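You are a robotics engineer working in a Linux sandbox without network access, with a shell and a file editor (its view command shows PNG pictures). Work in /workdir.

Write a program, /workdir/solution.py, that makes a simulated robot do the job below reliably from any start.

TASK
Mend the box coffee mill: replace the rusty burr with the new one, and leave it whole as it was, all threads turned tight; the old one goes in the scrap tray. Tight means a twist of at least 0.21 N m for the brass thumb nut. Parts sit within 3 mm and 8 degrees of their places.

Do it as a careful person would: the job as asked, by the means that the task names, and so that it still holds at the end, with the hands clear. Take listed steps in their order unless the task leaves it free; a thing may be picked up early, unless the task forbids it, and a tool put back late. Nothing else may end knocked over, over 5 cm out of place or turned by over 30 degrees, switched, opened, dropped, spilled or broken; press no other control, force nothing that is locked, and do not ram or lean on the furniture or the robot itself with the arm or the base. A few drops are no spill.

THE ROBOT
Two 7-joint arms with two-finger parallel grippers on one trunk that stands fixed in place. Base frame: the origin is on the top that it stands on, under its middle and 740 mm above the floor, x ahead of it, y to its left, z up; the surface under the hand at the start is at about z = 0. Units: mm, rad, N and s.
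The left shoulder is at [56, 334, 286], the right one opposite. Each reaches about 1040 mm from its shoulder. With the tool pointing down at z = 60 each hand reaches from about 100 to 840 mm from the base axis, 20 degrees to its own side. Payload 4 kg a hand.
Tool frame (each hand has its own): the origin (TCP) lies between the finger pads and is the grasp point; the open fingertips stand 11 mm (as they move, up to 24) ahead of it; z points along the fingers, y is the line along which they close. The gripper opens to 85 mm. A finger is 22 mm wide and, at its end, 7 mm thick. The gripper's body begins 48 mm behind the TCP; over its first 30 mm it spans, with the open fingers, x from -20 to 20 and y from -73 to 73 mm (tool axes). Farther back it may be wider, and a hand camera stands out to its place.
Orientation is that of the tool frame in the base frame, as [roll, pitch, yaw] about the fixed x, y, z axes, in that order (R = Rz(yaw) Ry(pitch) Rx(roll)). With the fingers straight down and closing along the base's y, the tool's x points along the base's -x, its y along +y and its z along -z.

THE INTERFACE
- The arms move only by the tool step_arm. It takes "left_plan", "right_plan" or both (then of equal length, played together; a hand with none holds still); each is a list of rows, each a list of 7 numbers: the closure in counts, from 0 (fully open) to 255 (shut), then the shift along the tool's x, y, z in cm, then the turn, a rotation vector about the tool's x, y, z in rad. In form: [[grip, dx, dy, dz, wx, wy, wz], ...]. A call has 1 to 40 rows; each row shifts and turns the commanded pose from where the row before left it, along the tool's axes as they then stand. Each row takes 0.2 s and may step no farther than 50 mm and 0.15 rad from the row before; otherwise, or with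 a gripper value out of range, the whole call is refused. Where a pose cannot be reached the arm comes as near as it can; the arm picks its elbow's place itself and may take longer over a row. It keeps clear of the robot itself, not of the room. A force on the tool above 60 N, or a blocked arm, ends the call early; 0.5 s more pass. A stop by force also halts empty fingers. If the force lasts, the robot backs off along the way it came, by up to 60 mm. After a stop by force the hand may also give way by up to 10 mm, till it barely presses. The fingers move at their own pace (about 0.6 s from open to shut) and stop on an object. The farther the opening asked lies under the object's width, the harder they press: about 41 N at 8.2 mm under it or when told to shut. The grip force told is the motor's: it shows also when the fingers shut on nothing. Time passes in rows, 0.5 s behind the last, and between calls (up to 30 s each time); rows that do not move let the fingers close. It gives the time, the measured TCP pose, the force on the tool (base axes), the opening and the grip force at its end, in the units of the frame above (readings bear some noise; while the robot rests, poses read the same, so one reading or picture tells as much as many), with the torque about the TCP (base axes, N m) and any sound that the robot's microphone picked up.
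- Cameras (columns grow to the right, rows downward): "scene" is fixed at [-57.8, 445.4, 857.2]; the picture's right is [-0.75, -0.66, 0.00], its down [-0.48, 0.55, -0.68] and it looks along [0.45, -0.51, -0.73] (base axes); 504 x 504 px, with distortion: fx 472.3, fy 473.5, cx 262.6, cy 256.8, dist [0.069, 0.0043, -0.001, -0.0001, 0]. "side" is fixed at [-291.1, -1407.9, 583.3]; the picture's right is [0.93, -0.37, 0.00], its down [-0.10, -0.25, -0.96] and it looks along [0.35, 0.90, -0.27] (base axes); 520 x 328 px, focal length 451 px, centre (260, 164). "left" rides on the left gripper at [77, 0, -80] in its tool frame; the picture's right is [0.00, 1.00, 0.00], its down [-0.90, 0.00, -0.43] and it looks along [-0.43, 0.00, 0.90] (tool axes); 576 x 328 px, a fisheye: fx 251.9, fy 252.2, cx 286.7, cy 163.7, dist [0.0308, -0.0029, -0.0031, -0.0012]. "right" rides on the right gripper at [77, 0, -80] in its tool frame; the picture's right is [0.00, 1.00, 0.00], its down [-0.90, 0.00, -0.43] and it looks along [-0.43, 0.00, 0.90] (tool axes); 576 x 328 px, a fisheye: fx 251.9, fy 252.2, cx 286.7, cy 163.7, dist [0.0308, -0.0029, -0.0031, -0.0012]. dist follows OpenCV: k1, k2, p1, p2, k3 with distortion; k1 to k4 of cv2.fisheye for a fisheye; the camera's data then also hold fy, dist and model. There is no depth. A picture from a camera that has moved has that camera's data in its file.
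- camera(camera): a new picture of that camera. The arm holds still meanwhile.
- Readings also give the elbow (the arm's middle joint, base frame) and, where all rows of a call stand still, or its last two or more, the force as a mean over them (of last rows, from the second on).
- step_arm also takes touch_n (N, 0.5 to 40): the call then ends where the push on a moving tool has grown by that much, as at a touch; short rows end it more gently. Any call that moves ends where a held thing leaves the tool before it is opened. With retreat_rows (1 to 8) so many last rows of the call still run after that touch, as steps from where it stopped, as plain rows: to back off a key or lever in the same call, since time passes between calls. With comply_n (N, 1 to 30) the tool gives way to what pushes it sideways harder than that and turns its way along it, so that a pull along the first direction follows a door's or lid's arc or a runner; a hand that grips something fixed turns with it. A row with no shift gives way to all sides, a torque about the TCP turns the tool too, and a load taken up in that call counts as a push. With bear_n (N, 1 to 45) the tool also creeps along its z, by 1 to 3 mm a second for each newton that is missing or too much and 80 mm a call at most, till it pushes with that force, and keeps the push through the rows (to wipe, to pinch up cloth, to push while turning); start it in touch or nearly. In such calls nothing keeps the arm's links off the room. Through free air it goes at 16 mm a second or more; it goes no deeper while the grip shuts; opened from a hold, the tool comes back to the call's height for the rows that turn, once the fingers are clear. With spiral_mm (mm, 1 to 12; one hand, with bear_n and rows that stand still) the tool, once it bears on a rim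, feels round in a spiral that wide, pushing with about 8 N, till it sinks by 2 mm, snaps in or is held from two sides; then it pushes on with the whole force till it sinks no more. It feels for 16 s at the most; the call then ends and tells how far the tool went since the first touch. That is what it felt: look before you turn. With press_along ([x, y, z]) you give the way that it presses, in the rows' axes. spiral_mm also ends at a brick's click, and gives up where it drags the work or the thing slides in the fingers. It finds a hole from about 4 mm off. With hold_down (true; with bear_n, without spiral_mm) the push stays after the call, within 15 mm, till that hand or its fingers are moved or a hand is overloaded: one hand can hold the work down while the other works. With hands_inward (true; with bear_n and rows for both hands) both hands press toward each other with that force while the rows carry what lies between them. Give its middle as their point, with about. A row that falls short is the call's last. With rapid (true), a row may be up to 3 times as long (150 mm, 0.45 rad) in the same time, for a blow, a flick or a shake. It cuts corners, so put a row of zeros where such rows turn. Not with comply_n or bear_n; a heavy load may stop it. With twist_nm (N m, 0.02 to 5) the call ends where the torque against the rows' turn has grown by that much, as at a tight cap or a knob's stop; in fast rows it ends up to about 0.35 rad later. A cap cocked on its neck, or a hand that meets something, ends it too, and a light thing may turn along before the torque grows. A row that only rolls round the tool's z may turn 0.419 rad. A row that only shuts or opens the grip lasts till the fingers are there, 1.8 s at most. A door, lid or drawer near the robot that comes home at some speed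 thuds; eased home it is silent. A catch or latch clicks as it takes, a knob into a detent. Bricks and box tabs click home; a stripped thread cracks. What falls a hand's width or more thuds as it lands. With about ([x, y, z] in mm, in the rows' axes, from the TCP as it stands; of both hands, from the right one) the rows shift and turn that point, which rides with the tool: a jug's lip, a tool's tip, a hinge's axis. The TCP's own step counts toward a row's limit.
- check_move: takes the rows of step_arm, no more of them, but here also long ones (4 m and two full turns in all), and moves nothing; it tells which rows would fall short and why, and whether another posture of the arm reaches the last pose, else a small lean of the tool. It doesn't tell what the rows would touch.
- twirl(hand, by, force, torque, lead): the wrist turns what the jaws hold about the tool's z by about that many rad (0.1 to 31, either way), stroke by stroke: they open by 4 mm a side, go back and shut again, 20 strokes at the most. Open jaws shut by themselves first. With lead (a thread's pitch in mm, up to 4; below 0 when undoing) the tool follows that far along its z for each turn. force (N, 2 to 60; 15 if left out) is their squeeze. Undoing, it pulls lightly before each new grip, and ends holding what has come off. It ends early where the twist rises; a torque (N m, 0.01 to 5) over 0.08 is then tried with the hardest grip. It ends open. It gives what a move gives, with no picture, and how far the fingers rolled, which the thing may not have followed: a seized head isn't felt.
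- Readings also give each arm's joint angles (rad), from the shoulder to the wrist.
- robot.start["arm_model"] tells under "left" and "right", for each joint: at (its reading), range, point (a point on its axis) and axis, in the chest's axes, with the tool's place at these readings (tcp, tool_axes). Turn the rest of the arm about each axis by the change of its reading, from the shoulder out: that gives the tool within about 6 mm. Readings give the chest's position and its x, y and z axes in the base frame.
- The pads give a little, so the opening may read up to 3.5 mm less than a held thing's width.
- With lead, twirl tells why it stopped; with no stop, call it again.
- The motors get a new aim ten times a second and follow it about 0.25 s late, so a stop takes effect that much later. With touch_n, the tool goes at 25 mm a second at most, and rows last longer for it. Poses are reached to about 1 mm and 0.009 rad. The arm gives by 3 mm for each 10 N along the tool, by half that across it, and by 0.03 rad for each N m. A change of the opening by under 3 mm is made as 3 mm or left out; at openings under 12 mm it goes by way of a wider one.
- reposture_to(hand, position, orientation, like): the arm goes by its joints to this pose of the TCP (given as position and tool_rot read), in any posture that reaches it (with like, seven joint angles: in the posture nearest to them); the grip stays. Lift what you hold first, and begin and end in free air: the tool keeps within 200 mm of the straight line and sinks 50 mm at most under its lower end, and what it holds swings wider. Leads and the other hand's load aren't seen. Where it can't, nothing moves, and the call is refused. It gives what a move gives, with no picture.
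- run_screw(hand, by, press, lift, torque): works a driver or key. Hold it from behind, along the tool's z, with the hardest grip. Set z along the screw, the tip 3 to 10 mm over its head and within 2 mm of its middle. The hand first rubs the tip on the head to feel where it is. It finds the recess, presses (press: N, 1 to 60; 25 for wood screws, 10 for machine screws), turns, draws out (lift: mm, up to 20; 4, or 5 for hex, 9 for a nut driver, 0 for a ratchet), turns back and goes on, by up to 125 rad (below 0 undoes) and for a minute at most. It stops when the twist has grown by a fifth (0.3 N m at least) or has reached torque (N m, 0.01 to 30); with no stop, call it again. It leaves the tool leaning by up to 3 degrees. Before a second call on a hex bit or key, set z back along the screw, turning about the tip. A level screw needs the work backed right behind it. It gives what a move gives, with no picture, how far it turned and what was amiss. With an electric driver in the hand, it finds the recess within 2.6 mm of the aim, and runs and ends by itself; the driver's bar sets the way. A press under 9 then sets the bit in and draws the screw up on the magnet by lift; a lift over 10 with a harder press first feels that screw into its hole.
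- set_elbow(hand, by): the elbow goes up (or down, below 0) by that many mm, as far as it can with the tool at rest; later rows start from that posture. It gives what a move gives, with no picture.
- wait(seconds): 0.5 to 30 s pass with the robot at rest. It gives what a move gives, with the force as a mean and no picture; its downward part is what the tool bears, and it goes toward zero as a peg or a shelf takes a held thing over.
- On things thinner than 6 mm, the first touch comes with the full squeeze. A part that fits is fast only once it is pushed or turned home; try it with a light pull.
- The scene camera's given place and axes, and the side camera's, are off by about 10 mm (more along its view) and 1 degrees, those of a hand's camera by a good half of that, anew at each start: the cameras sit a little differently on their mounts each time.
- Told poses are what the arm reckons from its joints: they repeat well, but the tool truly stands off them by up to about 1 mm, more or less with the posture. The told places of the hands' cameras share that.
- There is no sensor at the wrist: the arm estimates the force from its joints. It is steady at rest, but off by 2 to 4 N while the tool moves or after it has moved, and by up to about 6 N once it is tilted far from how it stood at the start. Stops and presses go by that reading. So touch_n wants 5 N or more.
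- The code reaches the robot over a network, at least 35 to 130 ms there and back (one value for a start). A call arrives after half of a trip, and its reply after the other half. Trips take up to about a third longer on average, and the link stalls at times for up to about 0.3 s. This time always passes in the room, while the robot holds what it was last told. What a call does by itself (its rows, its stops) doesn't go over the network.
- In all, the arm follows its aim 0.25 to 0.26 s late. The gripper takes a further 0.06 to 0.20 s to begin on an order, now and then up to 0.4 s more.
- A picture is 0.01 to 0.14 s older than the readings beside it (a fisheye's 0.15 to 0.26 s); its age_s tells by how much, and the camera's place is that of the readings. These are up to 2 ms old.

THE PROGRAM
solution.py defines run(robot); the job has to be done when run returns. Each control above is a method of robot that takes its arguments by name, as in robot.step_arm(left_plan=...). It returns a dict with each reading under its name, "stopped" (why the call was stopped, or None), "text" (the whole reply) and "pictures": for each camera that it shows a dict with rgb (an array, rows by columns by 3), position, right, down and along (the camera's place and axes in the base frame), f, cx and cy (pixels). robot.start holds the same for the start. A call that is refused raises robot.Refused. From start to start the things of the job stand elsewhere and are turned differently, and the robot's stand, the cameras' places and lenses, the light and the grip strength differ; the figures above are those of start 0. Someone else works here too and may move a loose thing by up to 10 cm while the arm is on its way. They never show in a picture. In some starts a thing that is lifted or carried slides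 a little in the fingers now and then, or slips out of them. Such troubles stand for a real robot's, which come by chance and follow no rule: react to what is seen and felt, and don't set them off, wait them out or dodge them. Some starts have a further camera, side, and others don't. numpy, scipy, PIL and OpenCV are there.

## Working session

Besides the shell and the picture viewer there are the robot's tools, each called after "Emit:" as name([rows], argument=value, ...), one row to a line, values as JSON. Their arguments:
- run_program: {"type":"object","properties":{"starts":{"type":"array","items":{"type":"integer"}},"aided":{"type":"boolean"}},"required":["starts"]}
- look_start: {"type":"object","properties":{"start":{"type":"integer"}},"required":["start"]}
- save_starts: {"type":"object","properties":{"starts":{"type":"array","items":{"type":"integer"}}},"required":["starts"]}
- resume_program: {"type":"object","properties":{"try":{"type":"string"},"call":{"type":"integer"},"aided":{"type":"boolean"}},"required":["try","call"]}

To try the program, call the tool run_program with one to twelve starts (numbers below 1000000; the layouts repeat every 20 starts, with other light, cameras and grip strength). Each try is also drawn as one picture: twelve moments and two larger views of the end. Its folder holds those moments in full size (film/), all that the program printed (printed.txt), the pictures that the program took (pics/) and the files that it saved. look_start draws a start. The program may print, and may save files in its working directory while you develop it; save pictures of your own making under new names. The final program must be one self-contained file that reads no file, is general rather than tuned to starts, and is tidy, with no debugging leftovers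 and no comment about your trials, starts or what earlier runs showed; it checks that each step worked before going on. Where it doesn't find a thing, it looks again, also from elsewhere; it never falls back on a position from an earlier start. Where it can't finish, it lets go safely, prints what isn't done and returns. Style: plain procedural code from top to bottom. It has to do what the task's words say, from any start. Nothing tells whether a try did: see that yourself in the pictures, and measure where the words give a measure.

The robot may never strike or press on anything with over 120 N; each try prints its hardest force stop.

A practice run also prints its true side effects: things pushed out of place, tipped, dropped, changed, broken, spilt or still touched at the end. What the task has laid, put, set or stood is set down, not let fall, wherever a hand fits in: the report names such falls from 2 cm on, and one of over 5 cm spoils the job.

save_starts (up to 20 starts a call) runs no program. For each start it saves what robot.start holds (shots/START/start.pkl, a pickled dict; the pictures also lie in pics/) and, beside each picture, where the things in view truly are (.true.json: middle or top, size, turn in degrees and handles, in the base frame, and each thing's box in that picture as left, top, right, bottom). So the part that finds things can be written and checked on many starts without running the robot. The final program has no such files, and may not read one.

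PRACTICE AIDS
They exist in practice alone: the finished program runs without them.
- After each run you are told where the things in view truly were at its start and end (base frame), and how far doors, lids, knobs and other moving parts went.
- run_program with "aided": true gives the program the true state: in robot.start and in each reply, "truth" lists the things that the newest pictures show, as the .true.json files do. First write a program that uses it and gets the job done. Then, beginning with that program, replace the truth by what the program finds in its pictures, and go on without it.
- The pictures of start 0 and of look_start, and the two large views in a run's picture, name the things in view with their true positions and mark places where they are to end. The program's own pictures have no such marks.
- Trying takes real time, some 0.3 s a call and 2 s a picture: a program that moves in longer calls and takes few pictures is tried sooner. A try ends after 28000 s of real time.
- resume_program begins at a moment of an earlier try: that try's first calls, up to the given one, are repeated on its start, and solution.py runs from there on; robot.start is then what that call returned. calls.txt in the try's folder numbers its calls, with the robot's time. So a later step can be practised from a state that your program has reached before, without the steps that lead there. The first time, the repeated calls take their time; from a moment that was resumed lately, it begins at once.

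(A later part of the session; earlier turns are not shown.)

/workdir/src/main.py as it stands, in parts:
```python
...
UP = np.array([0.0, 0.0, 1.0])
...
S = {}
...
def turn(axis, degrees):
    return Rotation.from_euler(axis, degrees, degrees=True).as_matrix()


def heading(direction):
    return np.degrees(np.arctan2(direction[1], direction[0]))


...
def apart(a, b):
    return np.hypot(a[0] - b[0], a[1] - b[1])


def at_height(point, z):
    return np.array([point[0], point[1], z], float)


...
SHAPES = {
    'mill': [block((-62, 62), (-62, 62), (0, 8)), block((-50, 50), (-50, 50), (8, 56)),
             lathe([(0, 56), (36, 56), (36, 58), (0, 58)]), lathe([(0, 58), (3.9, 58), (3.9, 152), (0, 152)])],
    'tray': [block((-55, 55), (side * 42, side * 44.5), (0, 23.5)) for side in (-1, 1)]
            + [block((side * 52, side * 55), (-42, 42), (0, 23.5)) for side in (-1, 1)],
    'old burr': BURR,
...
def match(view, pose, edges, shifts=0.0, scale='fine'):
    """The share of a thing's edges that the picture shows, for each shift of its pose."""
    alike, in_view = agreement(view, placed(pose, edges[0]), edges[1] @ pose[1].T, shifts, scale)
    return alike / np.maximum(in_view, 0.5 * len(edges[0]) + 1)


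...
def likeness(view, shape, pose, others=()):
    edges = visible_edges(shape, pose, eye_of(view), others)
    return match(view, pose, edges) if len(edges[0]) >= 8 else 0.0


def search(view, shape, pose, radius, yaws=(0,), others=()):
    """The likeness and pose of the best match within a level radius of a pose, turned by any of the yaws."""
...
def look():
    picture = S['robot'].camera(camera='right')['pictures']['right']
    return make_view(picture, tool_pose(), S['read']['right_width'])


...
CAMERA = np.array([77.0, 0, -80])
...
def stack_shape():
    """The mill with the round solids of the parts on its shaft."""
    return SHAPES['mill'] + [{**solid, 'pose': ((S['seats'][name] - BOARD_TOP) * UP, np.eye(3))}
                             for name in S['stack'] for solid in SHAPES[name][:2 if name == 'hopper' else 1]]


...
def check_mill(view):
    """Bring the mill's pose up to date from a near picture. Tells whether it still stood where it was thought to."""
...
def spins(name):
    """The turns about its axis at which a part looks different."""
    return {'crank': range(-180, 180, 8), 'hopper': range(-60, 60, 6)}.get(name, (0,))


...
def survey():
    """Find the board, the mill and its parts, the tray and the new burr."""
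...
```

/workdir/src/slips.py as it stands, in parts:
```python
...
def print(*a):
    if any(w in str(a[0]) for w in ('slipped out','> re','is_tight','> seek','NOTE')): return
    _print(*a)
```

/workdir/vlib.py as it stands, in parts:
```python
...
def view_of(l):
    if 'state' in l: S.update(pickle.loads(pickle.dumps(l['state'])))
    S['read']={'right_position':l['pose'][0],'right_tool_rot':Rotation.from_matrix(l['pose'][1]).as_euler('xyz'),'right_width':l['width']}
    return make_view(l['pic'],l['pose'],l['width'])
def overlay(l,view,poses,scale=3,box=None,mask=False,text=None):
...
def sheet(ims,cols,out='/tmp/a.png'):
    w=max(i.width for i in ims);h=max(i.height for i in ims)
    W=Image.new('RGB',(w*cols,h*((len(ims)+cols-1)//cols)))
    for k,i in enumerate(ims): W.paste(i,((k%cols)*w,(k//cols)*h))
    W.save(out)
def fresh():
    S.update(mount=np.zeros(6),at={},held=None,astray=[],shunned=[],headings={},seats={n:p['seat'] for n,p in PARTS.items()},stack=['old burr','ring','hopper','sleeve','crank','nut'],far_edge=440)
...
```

```bash
cd /workdir && ls runs/030_start148 && ls runs/030_start148/pics | tail -40 && tail -90 runs/030_start148/calls.txt | cut -c1-170
```

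```text
calls.txt
film
film.png
pics
printed.txt
solution.py
254_right.json
254_right.png
257_right.json
257_right.png
259_right.json
259_right.png
262_right.json
262_right.png
265_right.json
265_right.png
268_right.json
268_right.png
270_right.json
270_right.png
273_right.json
273_right.png
275_right.json
275_right.png
278_right.json
278_right.png
281_right.json
281_right.png
284_right.json
284_right.png
286_right.json
286_right.png
289_right.json
289_right.png
291_right.json
291_right.png
294_right.json
294_right.png
297_right.json
297_right.png
300_right.json
300_right.png
302_right.json
302_right.png
305_right.json
305_right.png
178 383.8 s step_arm
179 384.0 s camera
180 388.4 s step_arm
181 388.5 s camera
182 390.1 s step_arm
183 392.1 s step_arm
184 393.3 s step_arm
185 396.4 s step_arm
186 397.6 s step_arm
187 399.1 s step_arm
188 399.2 s camera
189 402.4 s step_arm
190 402.5 s camera
191 406.6 s step_arm
192 409.5 s step_arm
193 410.7 s step_arm
194 412.6 s step_arm
195 412.7 s camera
196 416.8 s step_arm
197 416.9 s camera
198 418.8 s step_arm
199 420.8 s step_arm
200 422.0 s step_arm
201 423.3 s step_arm
202 425.1 s step_arm
203 426.1 s step_arm
204 427.4 s step_arm
205 427.5 s camera
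206 431.6 s step_arm
207 431.8 s camera
208 434.4 s step_arm
209 436.3 s step_arm
210 436.4 s camera
211 439.8 s step_arm
212 440.0 s camera
213 443.1 s step_arm
214 444.9 s step_arm
215 445.1 s camera
216 449.0 s step_arm
217 449.1 s camera
218 451.9 s step_arm
219 453.9 s step_arm
220 454.1 s camera
221 458.0 s step_arm
222 458.2 s camera
223 461.5 s step_arm
224 463.4 s step_arm
225 463.5 s camera
226 467.8 s step_arm
227 468.0 s camera
228 471.3 s step_arm
229 473.4 s step_arm
230 473.5 s camera
231 476.9 s step_arm
232 477.1 s camera
233 479.9 s step_arm
234 481.7 s step_arm
235 481.8 s camera
236 485.2 s step_arm
237 485.4 s camera
238 488.7 s step_arm
239 490.8 s step_arm
240 490.9 s camera
241 494.2 s step_arm
242 494.4 s camera
243 497.8 s step_arm
244 499.9 s step_arm
245 500.0 s camera
246 503.7 s step_arm
247 503.9 s camera
248 506.8 s step_arm
249 508.6 s step_arm
250 508.7 s camera
251 512.4 s step_arm
252 512.5 s camera
253 515.0 s step_arm
254 517.1 s step_arm
255 517.2 s camera
256 520.7 s step_arm
257 520.8 s camera
258 523.8 s step_arm
259 525.6 s step_arm
260 525.7 s camera
261 529.1 s step_arm
262 529.2 s camera
263 531.8 s step_arm
264 533.6 s step_arm
265 533.7 s camera
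266 535.7 s step_arm
267 537.0 s step_arm
```

View /workdir/runs/030_start148/film.png

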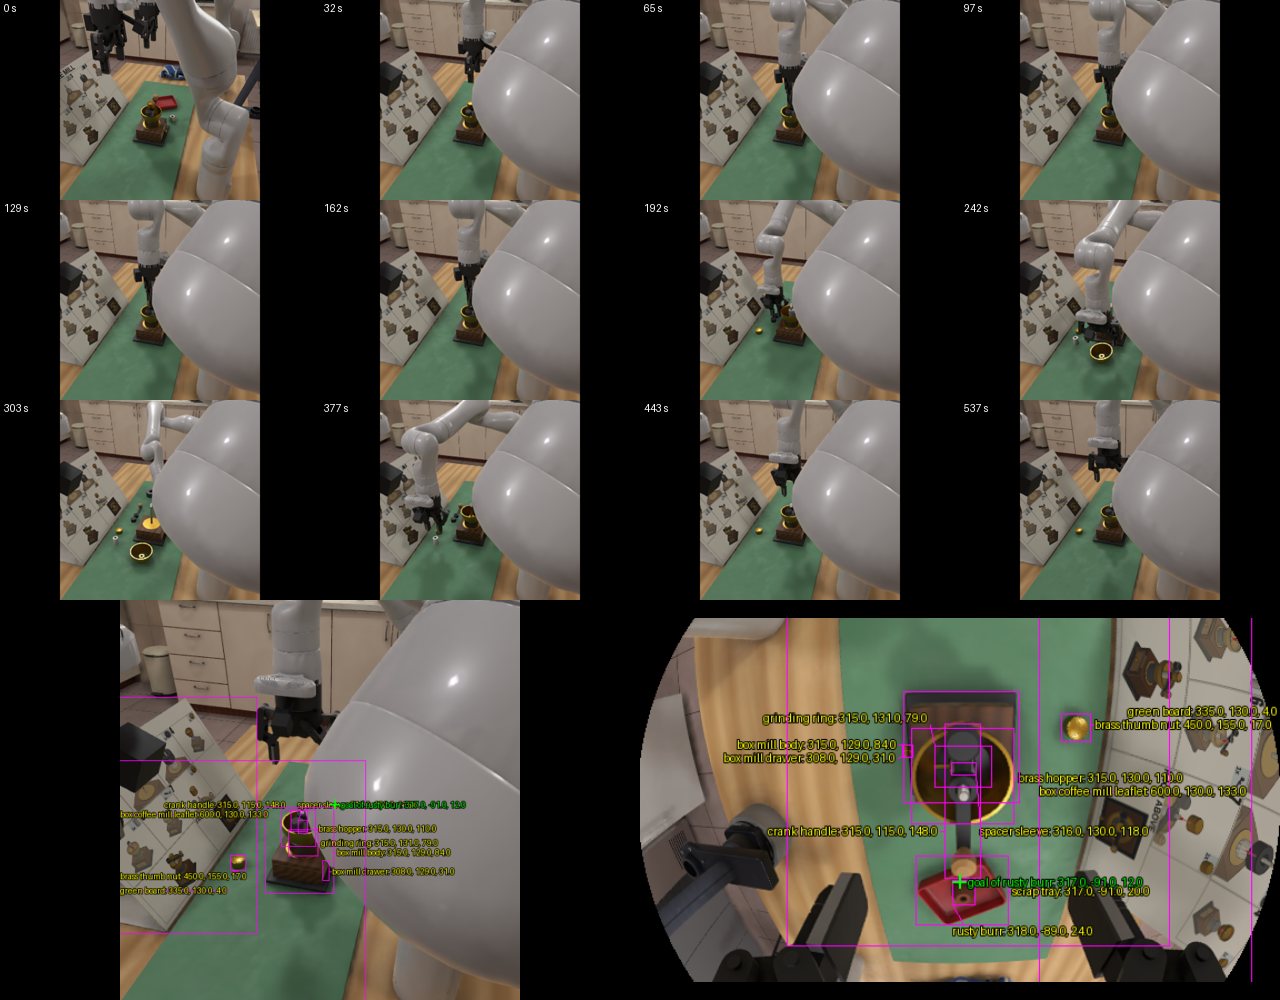

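```bash
cd /workdir && ls runs/030_start148/pics | grep png | tr '\n' ' '; cat runs/030_start148/pics/254_right.json; grep -n camera runs/030_start148/calls.txt | awk '{print $1,$2}' | tr '\n' ' '; cat dry.py | head -30
```

```text
000_left.png 000_right.png 000_scene.png 000_side.png 006_right.png 009_right.png 011_right.png 014_right.png 017_right.png 019_right.png 022_right.png 024_right.png 027_right.png 093_right.png 095_right.png 106_right.png 108_right.png 119_right.png 121_right.png 132_right.png 134_right.png 145_right.png 147_right.png 154_right.png 158_right.png 160_right.png 166_right.png 168_right.png 174_right.png 176_right.png 181_right.png 183_right.png 190_right.png 192_right.png 198_right.png 200_right.png 205_right.png 208_right.png 213_right.png 215_right.png 223_right.png 225_right.png 230_right.png 232_right.png 241_right.png 243_right.png 246_right.png 248_right.png 252_right.png 254_right.png 257_right.png 259_right.png 262_right.png 265_right.png 268_right.png 270_right.png 273_right.png 275_right.png 278_right.png 281_right.png 284_right.png 286_right.png 289_right.png 291_right.png 294_right.png 297_right.png 300_right.png 302_right.png 305_right.png {"position": [314.5, 205.6, 273.4], "right": [0.9999, 0.0126, -0.0001], "down": [0.0114, -0.9017, 0.4323], "along": [0.0054, -0.4323, -0.9018], "f": 251.9, "cx": 286.7, "cy": 163.7, "fy": 252.2, "dist": [0.0308, -0.0029, -0.0031, -0.0012], "model": "fisheye", "age_s": 0.179}5:5 12.7 7:7 16.4 9:9 19.6 11:11 24.1 13:13 32.5 15:15 36.8 17:17 39.6 19:19 43.7 21:21 55.0 73:73 172.0 75:75 175.8 84:84 194.3 86:86 200.0 95:95 219.0 97:97 221.9 106:106 241.9 108:108 247.1 117:117 269.9 119:119 273.9 125:125 290.6 129:129 296.4 131:131 298.8 136:136 305.9 138:138 309.9 143:143 320.5 145:145 324.4 150:150 332.1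 152:152 336.8 158:158 348.4 160:160 352.1 165:165 360.9 167:167 364.9 172:172 373.4 174:174 376.9 179:179 384.0 181:181 388.5 188:188 399.2 190:190 402.5 195:195 412.7 197:197 416.9 205:205 427.5 207:207 431.8 210:210 436.4 212:212 440.0 215:215 445.1 217:217 449.1 220:220 454.1 222:222 458.2 225:225 463.5 227:227 468.0 230:230 473.5 232:232 477.1 235:235 481.8 237:237 485.4 240:240 490.9 242:242 494.4 245:245 500.0 247:247 503.9 250:250 508.7 252:252 512.5 255:255 517.2 257:257 520.8 260:260 525.7 262:262 529.2 265:265 533.7 from vlib import *
import json
def start(s):
    T={}
    for f in glob.glob(f'shots/{s}/pics/*.true.json'):
        d=json.load(open(f)); d=d if isinstance(d,list) else d.get('things',d)
        for t in d: T[t['name']]=t
    if 'green board' not in T: return False
    fresh(); P=true_poses(T); b=np.array(T['green board']['centre'])
    S['board']=b[:2],np.array([160,440]),np.eye(2); S['far_edge']=S['board_edge']=b[0]+160
    if 'tray' not in P or 'new burr' not in P: return False
    S['at']={'tray':P['tray'],'new burr':P['new burr']}
    set_mill((np.array([b[0]-20,b[1],8.]),turn('z',-90))); S['headings']={'crank':0,'hopper':0}
    return True
def settool(p,y,l):
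    S['aim']=p,tool_axes(y,l); S['yaw'],S['lean']=y,l
    S['read']={'right_position':p,'right_tool_rot':Rotation.from_matrix(S['aim'][1]).as_euler('xyz'),'right_width':0}
if __name__=='__main__':
  for s in range(20):
    if not start(s): print(s,'no'); continue
    m=S['at']['mill'][0]; out=[]; t0=time.time()
    for n in ('nut','crank','sleeve','hopper','ring'):
        yaw=usual_yaw(n,S['at'][n]) if n!='nut' else heading(m-SHOULDER)-30; lean=PARTS[n]['lean']
        settool(*tool_at(S['at'][n][0],yaw,lean,foot_offset(n))); S['read']['right_width']=PARTS[n]['width']; take_hold(n)
        settool(*tool_at(at_height(m,176),yaw,lean,foot_offset(n)))
        p,y,_=free_spot(yaw,lean,[]); settool(p,y,lean); S['at'][n]=held_pose(); S['held']=None
        out.append('%s %d,%d y%d'%(n[:3],*(S['at'][n][0]-m)[:2],y))
    print(s,m[:2],' | '.join(out),[n for n in ('nut','crank','sleeve','hopper','ring','new burr') if not stands_free(n)],'%.0fs'%(time.time()-t0),flush=True)
```

```bash
cd /workdir && cat > rlib.py <<'EOF'
# offline views from the pictures of a final-build run
import vlib, json
from vlib import *
CAMAX=np.array([[0,1,0],[-0.9018,0,-0.4322],[-0.4322,0,0.9018]]).T
def rec(run,n,width=85):
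    f=f'runs/{run}/pics/{n:03d}_right'; d=json.load(open(f+'.json')); d['rgb']=np.array(Image.open(f+'.png').convert('RGB'))
    A=Rotation.from_matrix(np.array([d[k] for k in ('right','down','along')]).T).as_matrix()@CAMAX.T
    return dict(pic=d,pose=(np.array(d['position'])-A@CAMERA,A),width=width)
def numbers(run):
    return sorted(int(f.split('/')[-1][:3]) for f in glob.glob(f'runs/{run}/pics/*_right.png'))[1:]
def resurvey(run):
    fresh(); ns=numbers(run); it=iter(ns)
    vlib.look=lambda: view_of(rec(run,next(it)))
    vlib.travel=lambda *a:None
    vlib.look_down_on=lambda *a: vlib.look()
    survey()
EOF
cat > t22.py <<'EOF'
from rlib import *
run='030_start148'; resurvey(run); print(S['mount'],S['at']['mill'][0])
ims=[]
for st,ns in ((['new burr','ring','hopper','sleeve','crank'],((241,31),(243,85),(246,85),(248,38),(252,85),(254,85),(257,38))),):
  S['stack']=st
  for n,w in ns:
    l=rec(run,n,w); v=view_of(l); sc,p=search(v,stack_shape(),S['at']['mill'],15)
    full=stack_shape()+[{**s,'pose':(S['at']['mill'][1].T@S['at']['crank'][1]@s['pose'][0]+126*UP,S['at']['mill'][1].T@S['at']['crank'][1])} for s in SHAPES['crank'][1:]]
    print(n,l['pose'][0],round(sc,2),p[0],'whole',search(v,full,S['at']['mill'],15)[0])
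    SHAPES['x']=stack_shape(); ims.append(overlay(l,v,{'x':p},3,(150,0,420,260),text=str(n)))
sheet([ims[0],ims[1],ims[3],ims[4]],2)
EOF
OMP_NUM_THREADS=1 python t22.py
```

```text
[-4.22 -4.55  8.89  0.01  0.    0.  ] [315.07 129.69   8.  ]
241 [315.26 129.44 205.16] 0.7 [315.28 128.8    7.84] whole 0.7424027888475955
243 [315.33 128.27 193.12] 0.71 [315.32 128.51   8.1 ] whole 0.744207311304226
246 [315.63 128.33 215.17] 0.72 [315.34 128.96   7.88] whole 0.7532287490041972
248 [315.63 127.99 193.81] 0.72 [315.19 128.59   7.87] whole 0.7487624197998397
252 [315.62 128.36 214.94] 0.71 [315.35 129.14   7.95] whole 0.7518784752183374
254 [315.46 128.6  193.41] 0.71 [315.42 128.95   7.96] whole 0.7444271092039407
257 [316.01 128.47 215.53] 0.72 [315.44 128.82   7.92] whole 0.749231604749236
```

View /tmp/a.png

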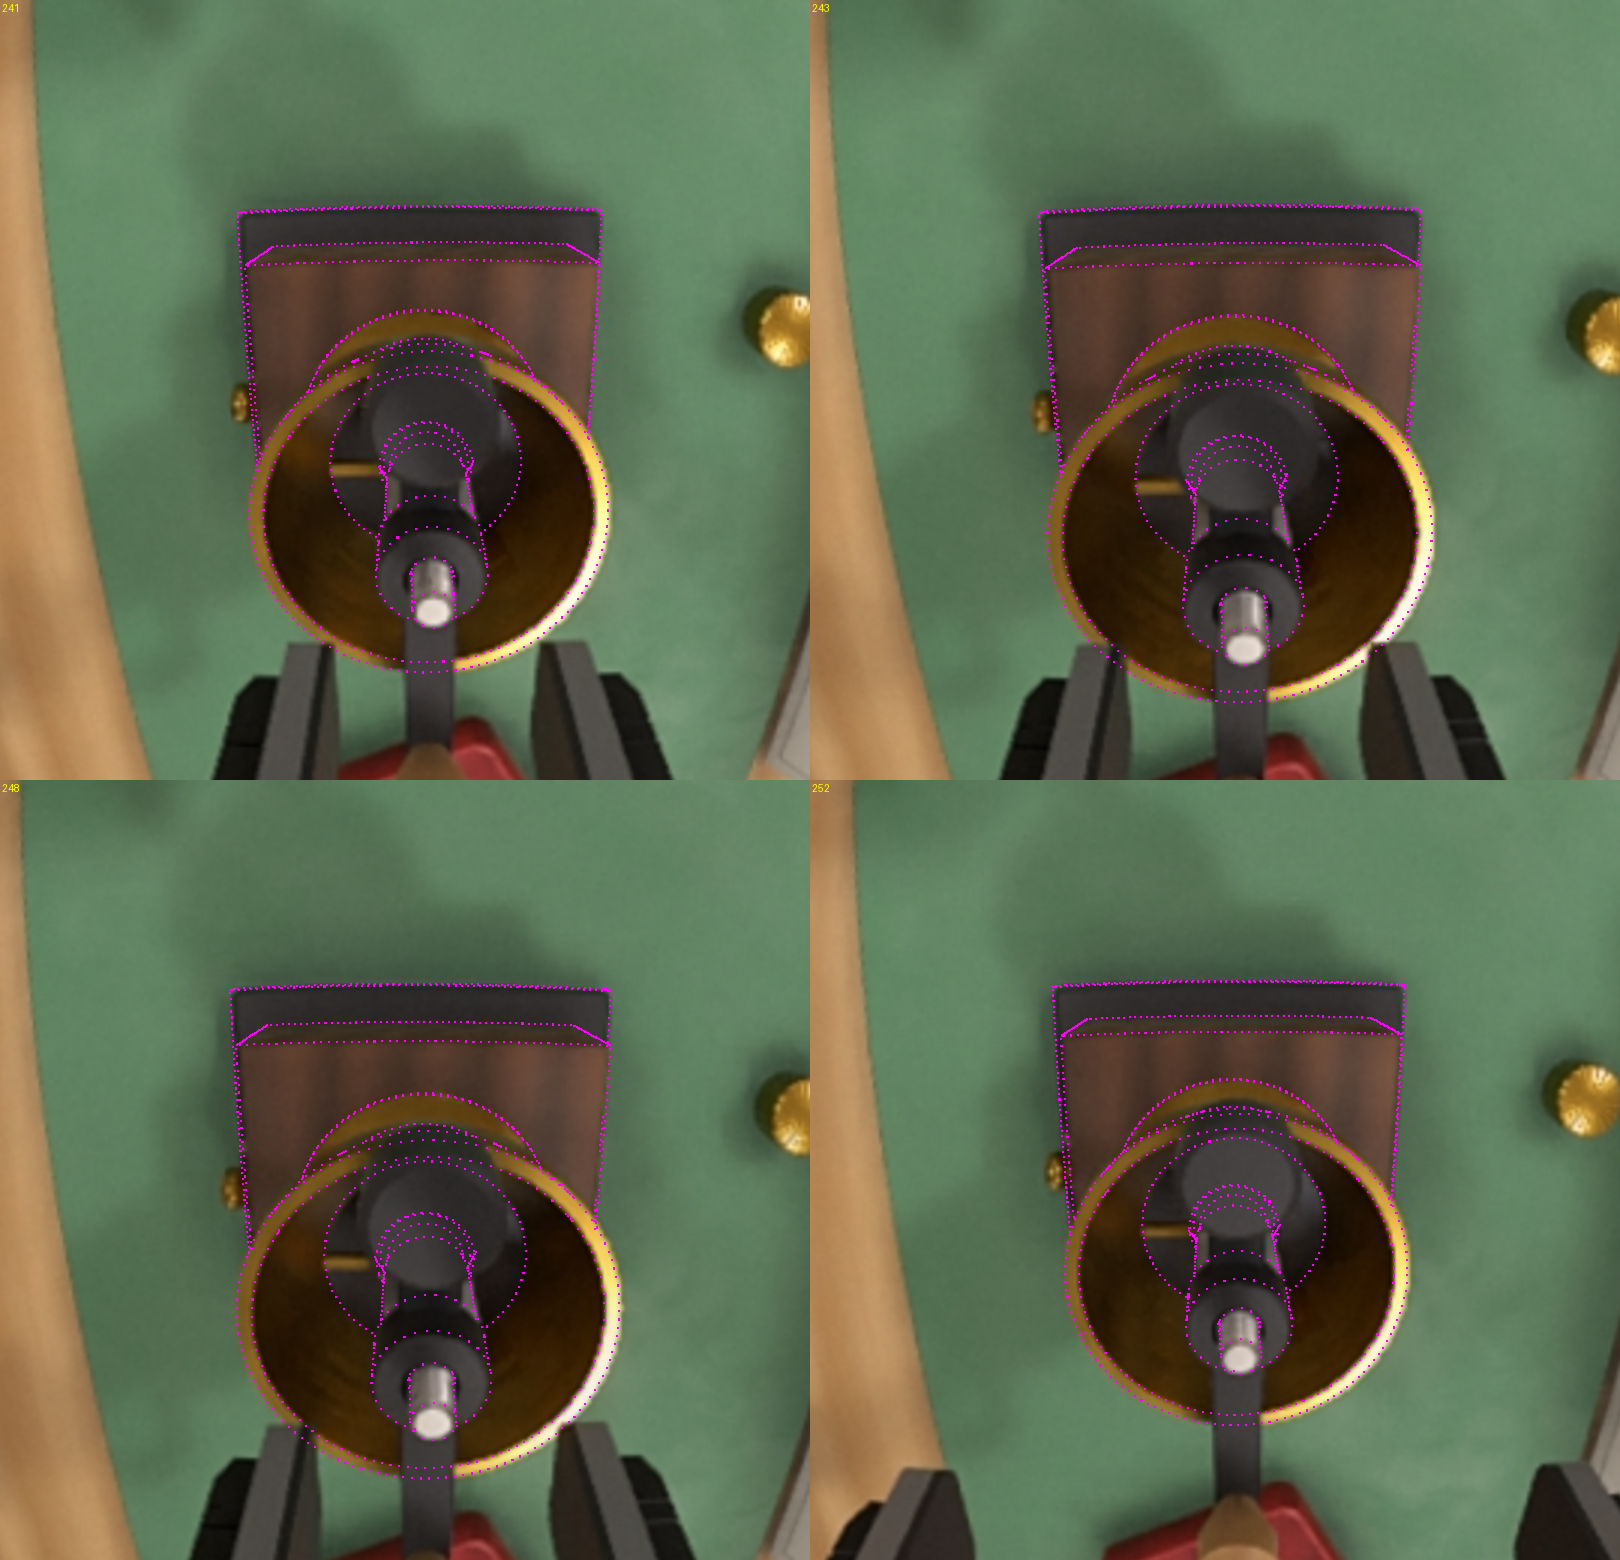

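```bash
cd /workdir && cat > t22.py <<'EOF'
from rlib import *
run='030_start148'; resurvey(run); print(S['mount'],S['at']['mill'][0])
ims=[]
S['stack']=['new burr','ring','hopper','sleeve','crank']; S['at']['new burr']=S['at'].pop('old burr'); del S['at']['nut']
for n,w in ((241,31),(243,38),(246,85),(248,38),(252,85),(254,38),(257,85)):
    l=rec(run,n,w); v=view_of(l); check_mill(v)
    others = [(SHAPES[other], S['at'][other]) for other in ('mill', *S['stack']) if other != 'crank']
    out=[]
    for h in (-86,-88,-90,-92,-94):
        guess=at_height(S['at']['mill'][0],134),turn('z',h)
        sc,p=search(v,SHAPES['crank'],guess,0,spins('crank'),others); out.append('%.2f h%.0f'%(sc,heading(p[1][:,0])))
    print(n,out,'direct',[round(likeness(v,SHAPES['crank'],(guess[0],turn('z',h)),others),2) for h in (-86,-88,-90,-92)])
    ims.append(overlay(l,v,{'crank':p},3,(150,60,420,328),mask=True,text=str(n)))
sheet([ims[0],ims[1],ims[2],ims[3]],2)
EOF
OMP_NUM_THREADS=1 python t22.py
```

```text
[-4.22 -4.55  8.89  0.01  0.    0.  ] [315.07 129.69   8.  ]
241 ['0.58 h-89', '0.57 h-89', '0.30 h-53', '0.58 h-89', '0.58 h-89'] direct [np.float64(0.25), np.float64(0.48), np.float64(0.55), np.float64(0.37)]
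243 ['0.59 h-89', '0.59 h-89', '0.29 h-119', '0.59 h-89', '0.59 h-89'] direct [np.float64(0.23), np.float64(0.5), np.float64(0.55), np.float64(0.34)]
246 ['0.62 h-89', '0.62 h-89', '0.61 h-89', '0.61 h-89', '0.62 h-89'] direct [np.float64(0.27), np.float64(0.5), np.float64(0.61), np.float64(0.42)]
248 ['0.55 h-89', '0.55 h-89', '0.31 h58', '0.55 h-89', '0.55 h-89'] direct [np.float64(0.23), np.float64(0.49), np.float64(0.53), np.float64(0.35)]
252 ['0.63 h-89', '0.63 h-89', '0.63 h-89', '0.63 h-89', '0.63 h-89'] direct [np.float64(0.28), np.float64(0.5), np.float64(0.62), np.float64(0.43)]
254 ['0.57 h-90', '0.57 h-90', '0.32 h-119', '0.57 h-90', '0.57 h-90'] direct [np.float64(0.24), np.float64(0.48), np.float64(0.56), np.float64(0.34)]
257 ['0.61 h-89', '0.61 h-89', '0.61 h-89', '0.61 h-89', '0.61 h-89'] direct [np.float64(0.29), np.float64(0.48), np.float64(0.61), np.float64(0.41)]
```

View /tmp/a.png

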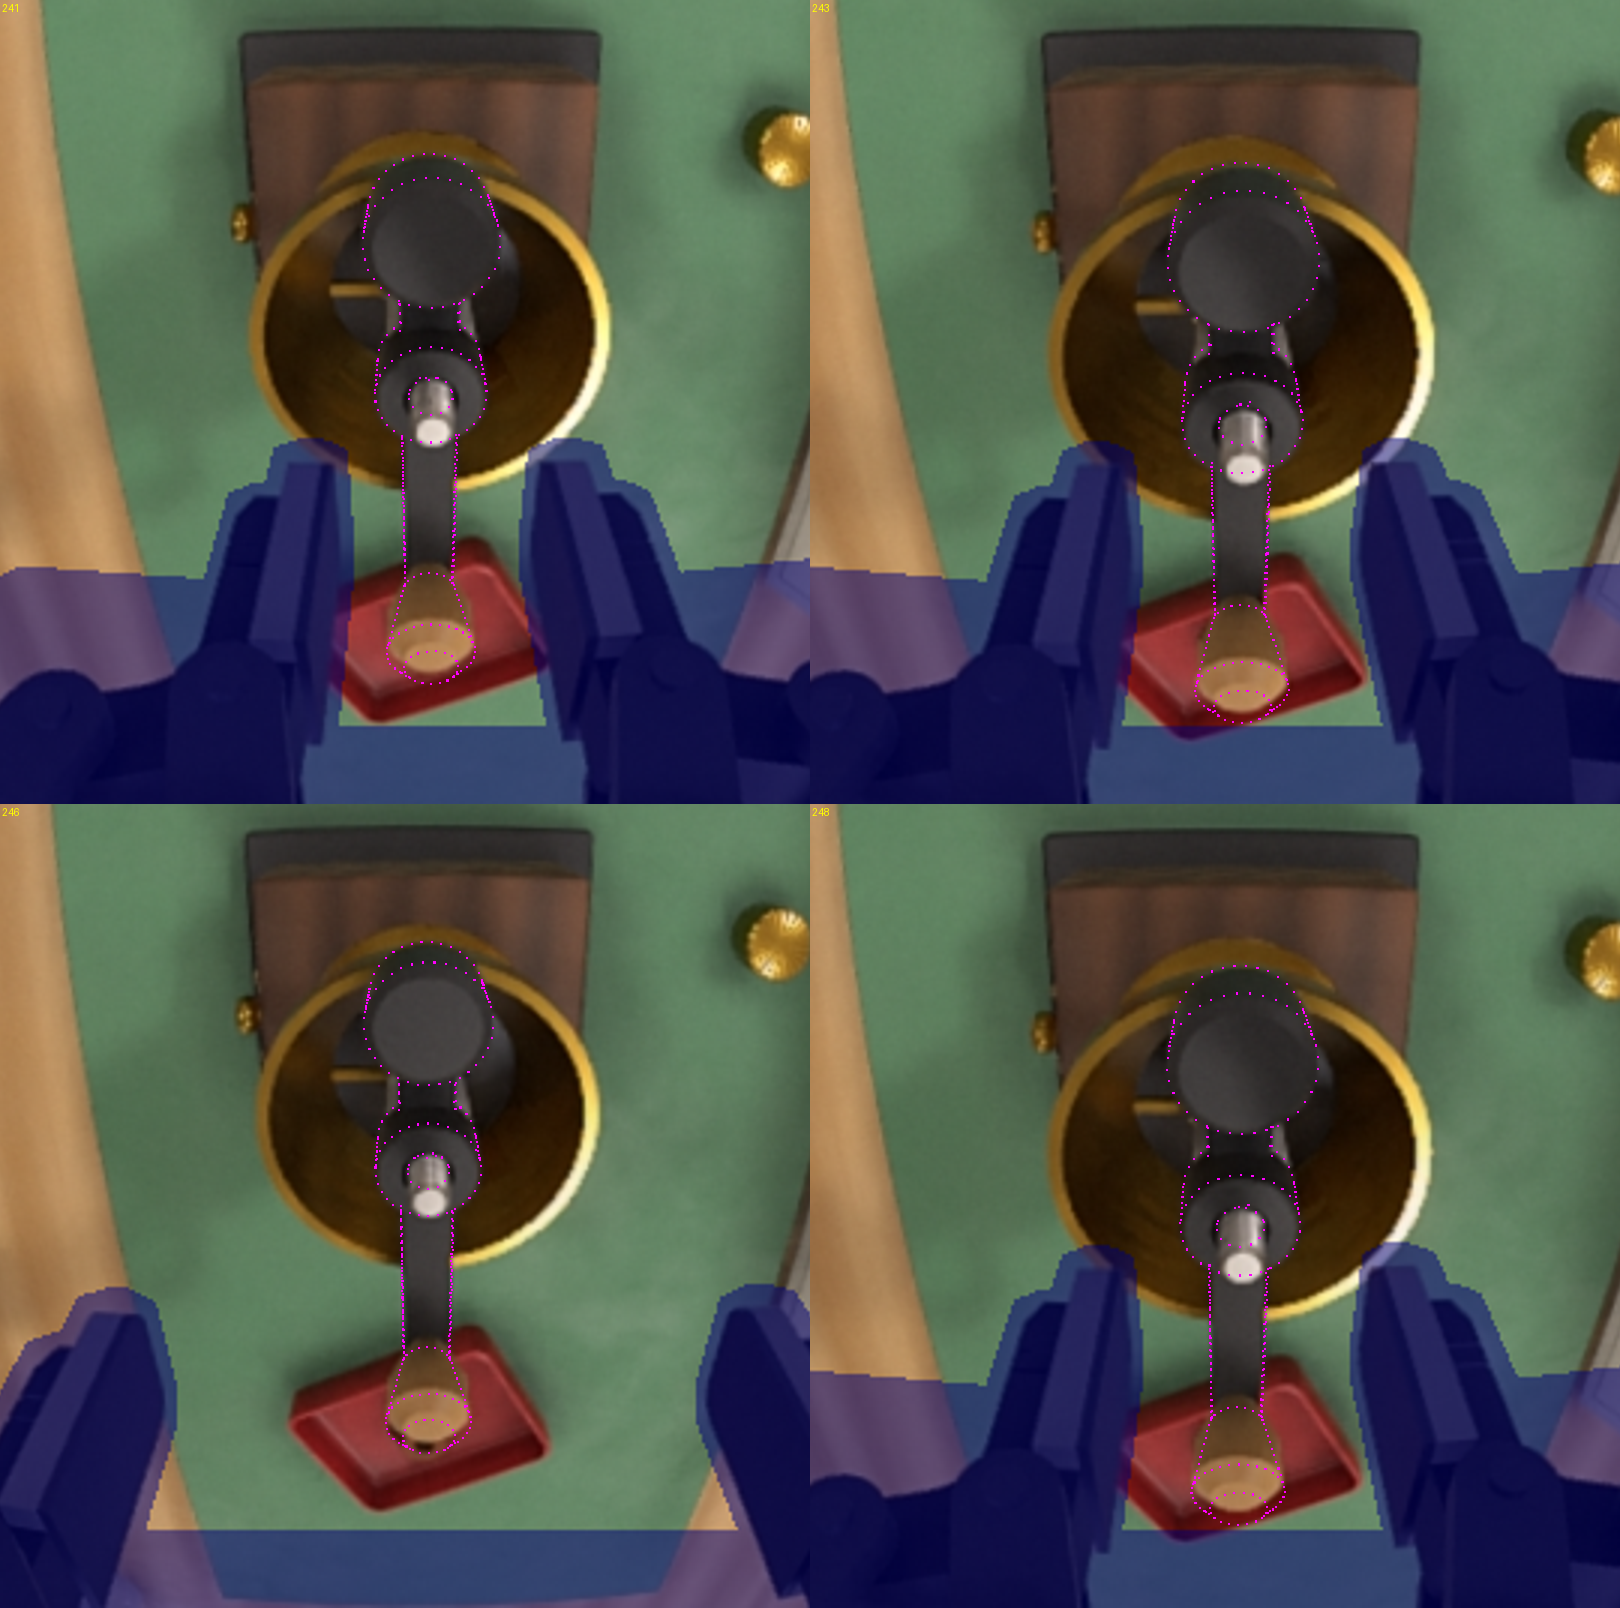

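```bash
cd /workdir && cat > t23.py <<'EOF'
import re,glob,collections,numpy as np
D=collections.defaultdict(list); F=collections.Counter()
for f in glob.glob('runs/02[6789]_*/trace.txt'):
    for l in open(f):
        m=re.match(r'\[\d+\|\d+\] (check_on_shaft|recognise|check_grasp|check_mill) ?([a-z ]*?) +(True|False) ?([\d.\-]*)',l)
        if m:
            if m[3]=='True' and m[4]: D[m[1],m[2]].append(float(m[4]))
            else: F[m[1],m[2]]+=1
for k in sorted(D): print(k,len(D[k]),np.percentile(D[k],[0,2,10,50]).round(2),'false',F[k])
EOF
python t23.py; grep -c "" runs/030_start149/calls.txt; grep -h -B1 -A3 "check_on_shaft.*False\|recognise.*False" runs/02[89]_*/trace.txt | grep -E "False" | cut -c1-120 | head -40
```

```text
('check_grasp', '') 518 [0.39 0.43 0.51 0.75] false 0
('check_mill', '') 840 [0.55 0.57 0.61 0.75] false 0
('check_on_shaft', 'crank') 184 [0.46 0.6  0.64 0.67] false 6
('check_on_shaft', 'hopper') 129 [0.78 0.8  0.81 0.83] false 2
('check_on_shaft', 'new burr') 42 [0.26 0.35 0.38 0.5 ] false 8
('check_on_shaft', 'nut') 39 [0.66 0.68 0.71 0.76] false 24
('check_on_shaft', 'old burr') 59 [0.58 0.58 0.59 0.68] false 2
('check_on_shaft', 'ring') 88 [0.86 0.87 0.91 0.95] false 1
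('check_on_shaft', 'sleeve') 90 [0.7  0.71 0.73 0.78] false 1
('recognise', 'crank') 110 [0.49 0.65 0.75 0.79] false 1
('recognise', 'hopper') 106 [0.68 0.79 0.84 0.86] false 2
('recognise', 'new burr') 113 [0.5  0.53 0.56 0.63] false 8
('recognise', 'nut') 111 [0.77 0.78 0.82 0.85] false 1
('recognise', 'old burr') 95 [0.48 0.65 0.68 0.76] false 2
('recognise', 'ring') 93 [0.59 0.82 0.83 0.85] false 2
('recognise', 'sleeve') 87 [0.75 0.81 0.83 0.86] false 10
539
[254|18] recognise new burr False  [207.9 -64.3   8. ] tilt 0 h -0
[166|9] check_on_shaft nut False  
[425|33] recognise ring False  [313.7 304.    8. ] tilt 0 h 97
[403|38] recognise crank False  [389.9   5.6   8. ] tilt 0 h -118
[290|21] recognise new burr False  [190.9  27.5   8. ] tilt 0 h 0
[286|21] recognise new burr False  [ 202.  -155.9    8. ] tilt 0 h 0
[294|21] recognise new burr False  [201.1 -84.8   8. ] tilt 0 h 0
[447|42] recognise nut False  [451.2 168.8   8. ] tilt 0 h -29
[346|29] recognise hopper False  [270.2 -55.2   8. ] tilt 0 h -58
[297|21] recognise new burr False  [269.4  13.9   8. ] tilt 0 h -0
```

View /workdir/runs/030_start149/film.png

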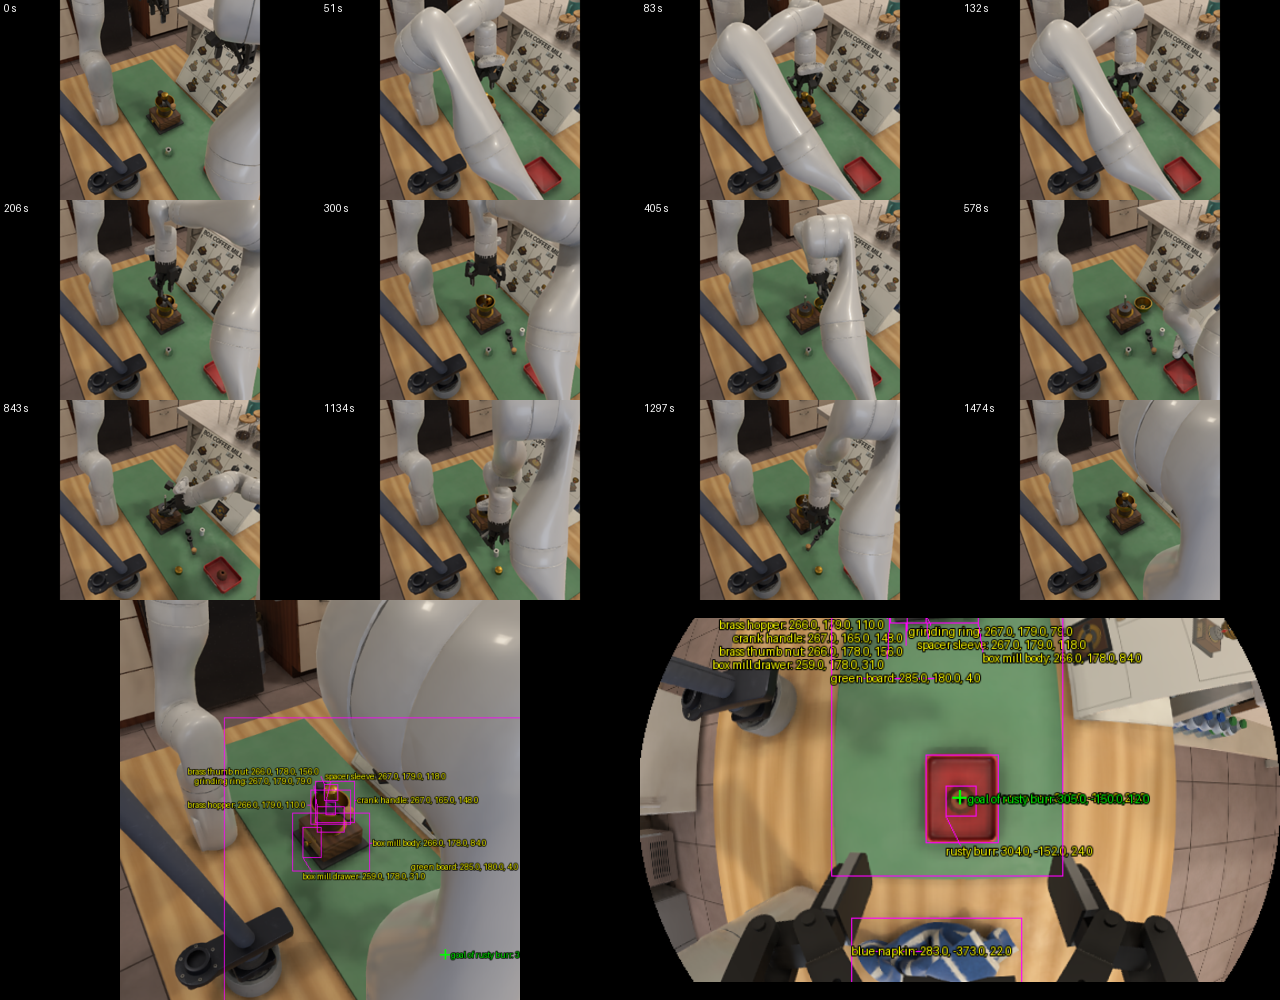

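```bash
cd /workdir && cat > t24.py <<'EOF'
from vlib import *
import os
pres=[];abse=[]
for d in sorted(glob.glob('runs/02[5-9]_*')):
    if not os.path.exists(d+'/log.pkl'): continue
    L=pickle.load(open(d+'/log.pkl','rb'))
    for i,l in enumerate(L):
        st=l.get('state')
        if not st or 'mill' not in st['at'] or st['held'] or apart(l['pose'][0],st['at']['mill'][0])>30 or l['pose'][0][2]>230: continue
        if st['stack'] not in ([],['new burr']): continue
        v=view_of(l); check_mill.__globals__['seek']=lambda *a:None; check_mill(v)
        sc,p=search(v,SHAPES['new burr'],(at_height(S['at']['mill'][0],66),np.eye(3)),0,(0,),[(SHAPES['mill'],S['at']['mill'])])
        t=l['truth'].get('new burr')
        print(d[5:],i,l['tag'],st['stack'],'%.2f'%sc,'' if t is None else (np.array(t['centre'])-S['at']['mill'][0]).round(),flush=True)
EOF
OMP_NUM_THREADS=1 python t24.py > /tmp/o1; sort -t' ' -k1,1 /tmp/o1 | grep -v "slide_on new burr \['new burr'\] 0.[4-9]" | cut -c1-130; grep -c . /tmp/o1
```

```text
025_start10 26 recover new burr/hunt new burr [] 0.00 [ -4. -86.  12.]
025_start19 21 recover old burr/hunt old burr [] 0.75 [ -78. -266.   12.]
025_start3 30 recover new burr/hunt new burr [] 0.00 [ -65. -125.   12.]
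025_start8 23 recover old burr/hunt old burr [] 0.75 [ -63. -109.   12.]
025_start8 25 recover old burr/hunt old burr [] 0.76 [ -63. -109.   12.]
026_start1 22 recover old burr/hunt old burr [] 0.78 [ -57. -241.   12.]
026_start15 26 recover old burr/hunt old burr [] 0.72 [ -80. -170.   12.]
026_start2 26 recover new burr/hunt new burr [] 0.05 [  19. -134.   15.]
026_start2 49 recover new burr/hunt new burr [] 0.01 [  32. -130.   21.]
026_start6 50 recover ring/hunt ring ['new burr'] 0.62 [-1.  1. 70.]
026_start7 19 recover old burr/hunt old burr [] 0.73 [ -53. -305.   12.]
026_start7 25 recover new burr/hunt new burr [] 0.05 [-26. -83.  15.]
027_start13 36 recover old burr/hunt old burr [] 0.74 [ -70. -176.   12.]
027_start13 42 recover new burr/hunt new burr [] 0.04 [ -33. -132.   12.]
027_start2 23 recover new burr/hunt new burr [] 0.01 [   4. -129.   15.]
027_start2 53 recover new burr/hunt new burr [] 0.01 [  33. -116.   20.]
027_start26 26 recover new burr/hunt new burr [] 0.05 [152. -30.  15.]
027_start26 31 hunt new burr/look_round  [] 0.04 [152. -30.  15.]
027_start26 56 hunt new burr/look_round  [] 0.09 [ 124. -124.   15.]
027_start34 32 recover old burr/hunt old burr [] 0.74 [ -62. -266.   12.]
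027_start7 19 recover old burr/hunt old burr [] 0.72 [ -53. -305.   12.]
027_start7 25 recover new burr/hunt new burr [] 0.06 [ -22. -106.   12.]
027_start9 36 recover old burr/hunt old burr [] 0.00 [ -74. -152.   12.]
027_start9 44 recover old burr/hunt old burr [] 0.00 [ -75. -153.   12.]
028_start107 19 recover old burr/hunt old burr [] 0.72 
029_start114 33 slide_on new burr ['new burr'] 0.32 
029_start119 24 slide_on new burr ['new burr'] 0.38 
78
```

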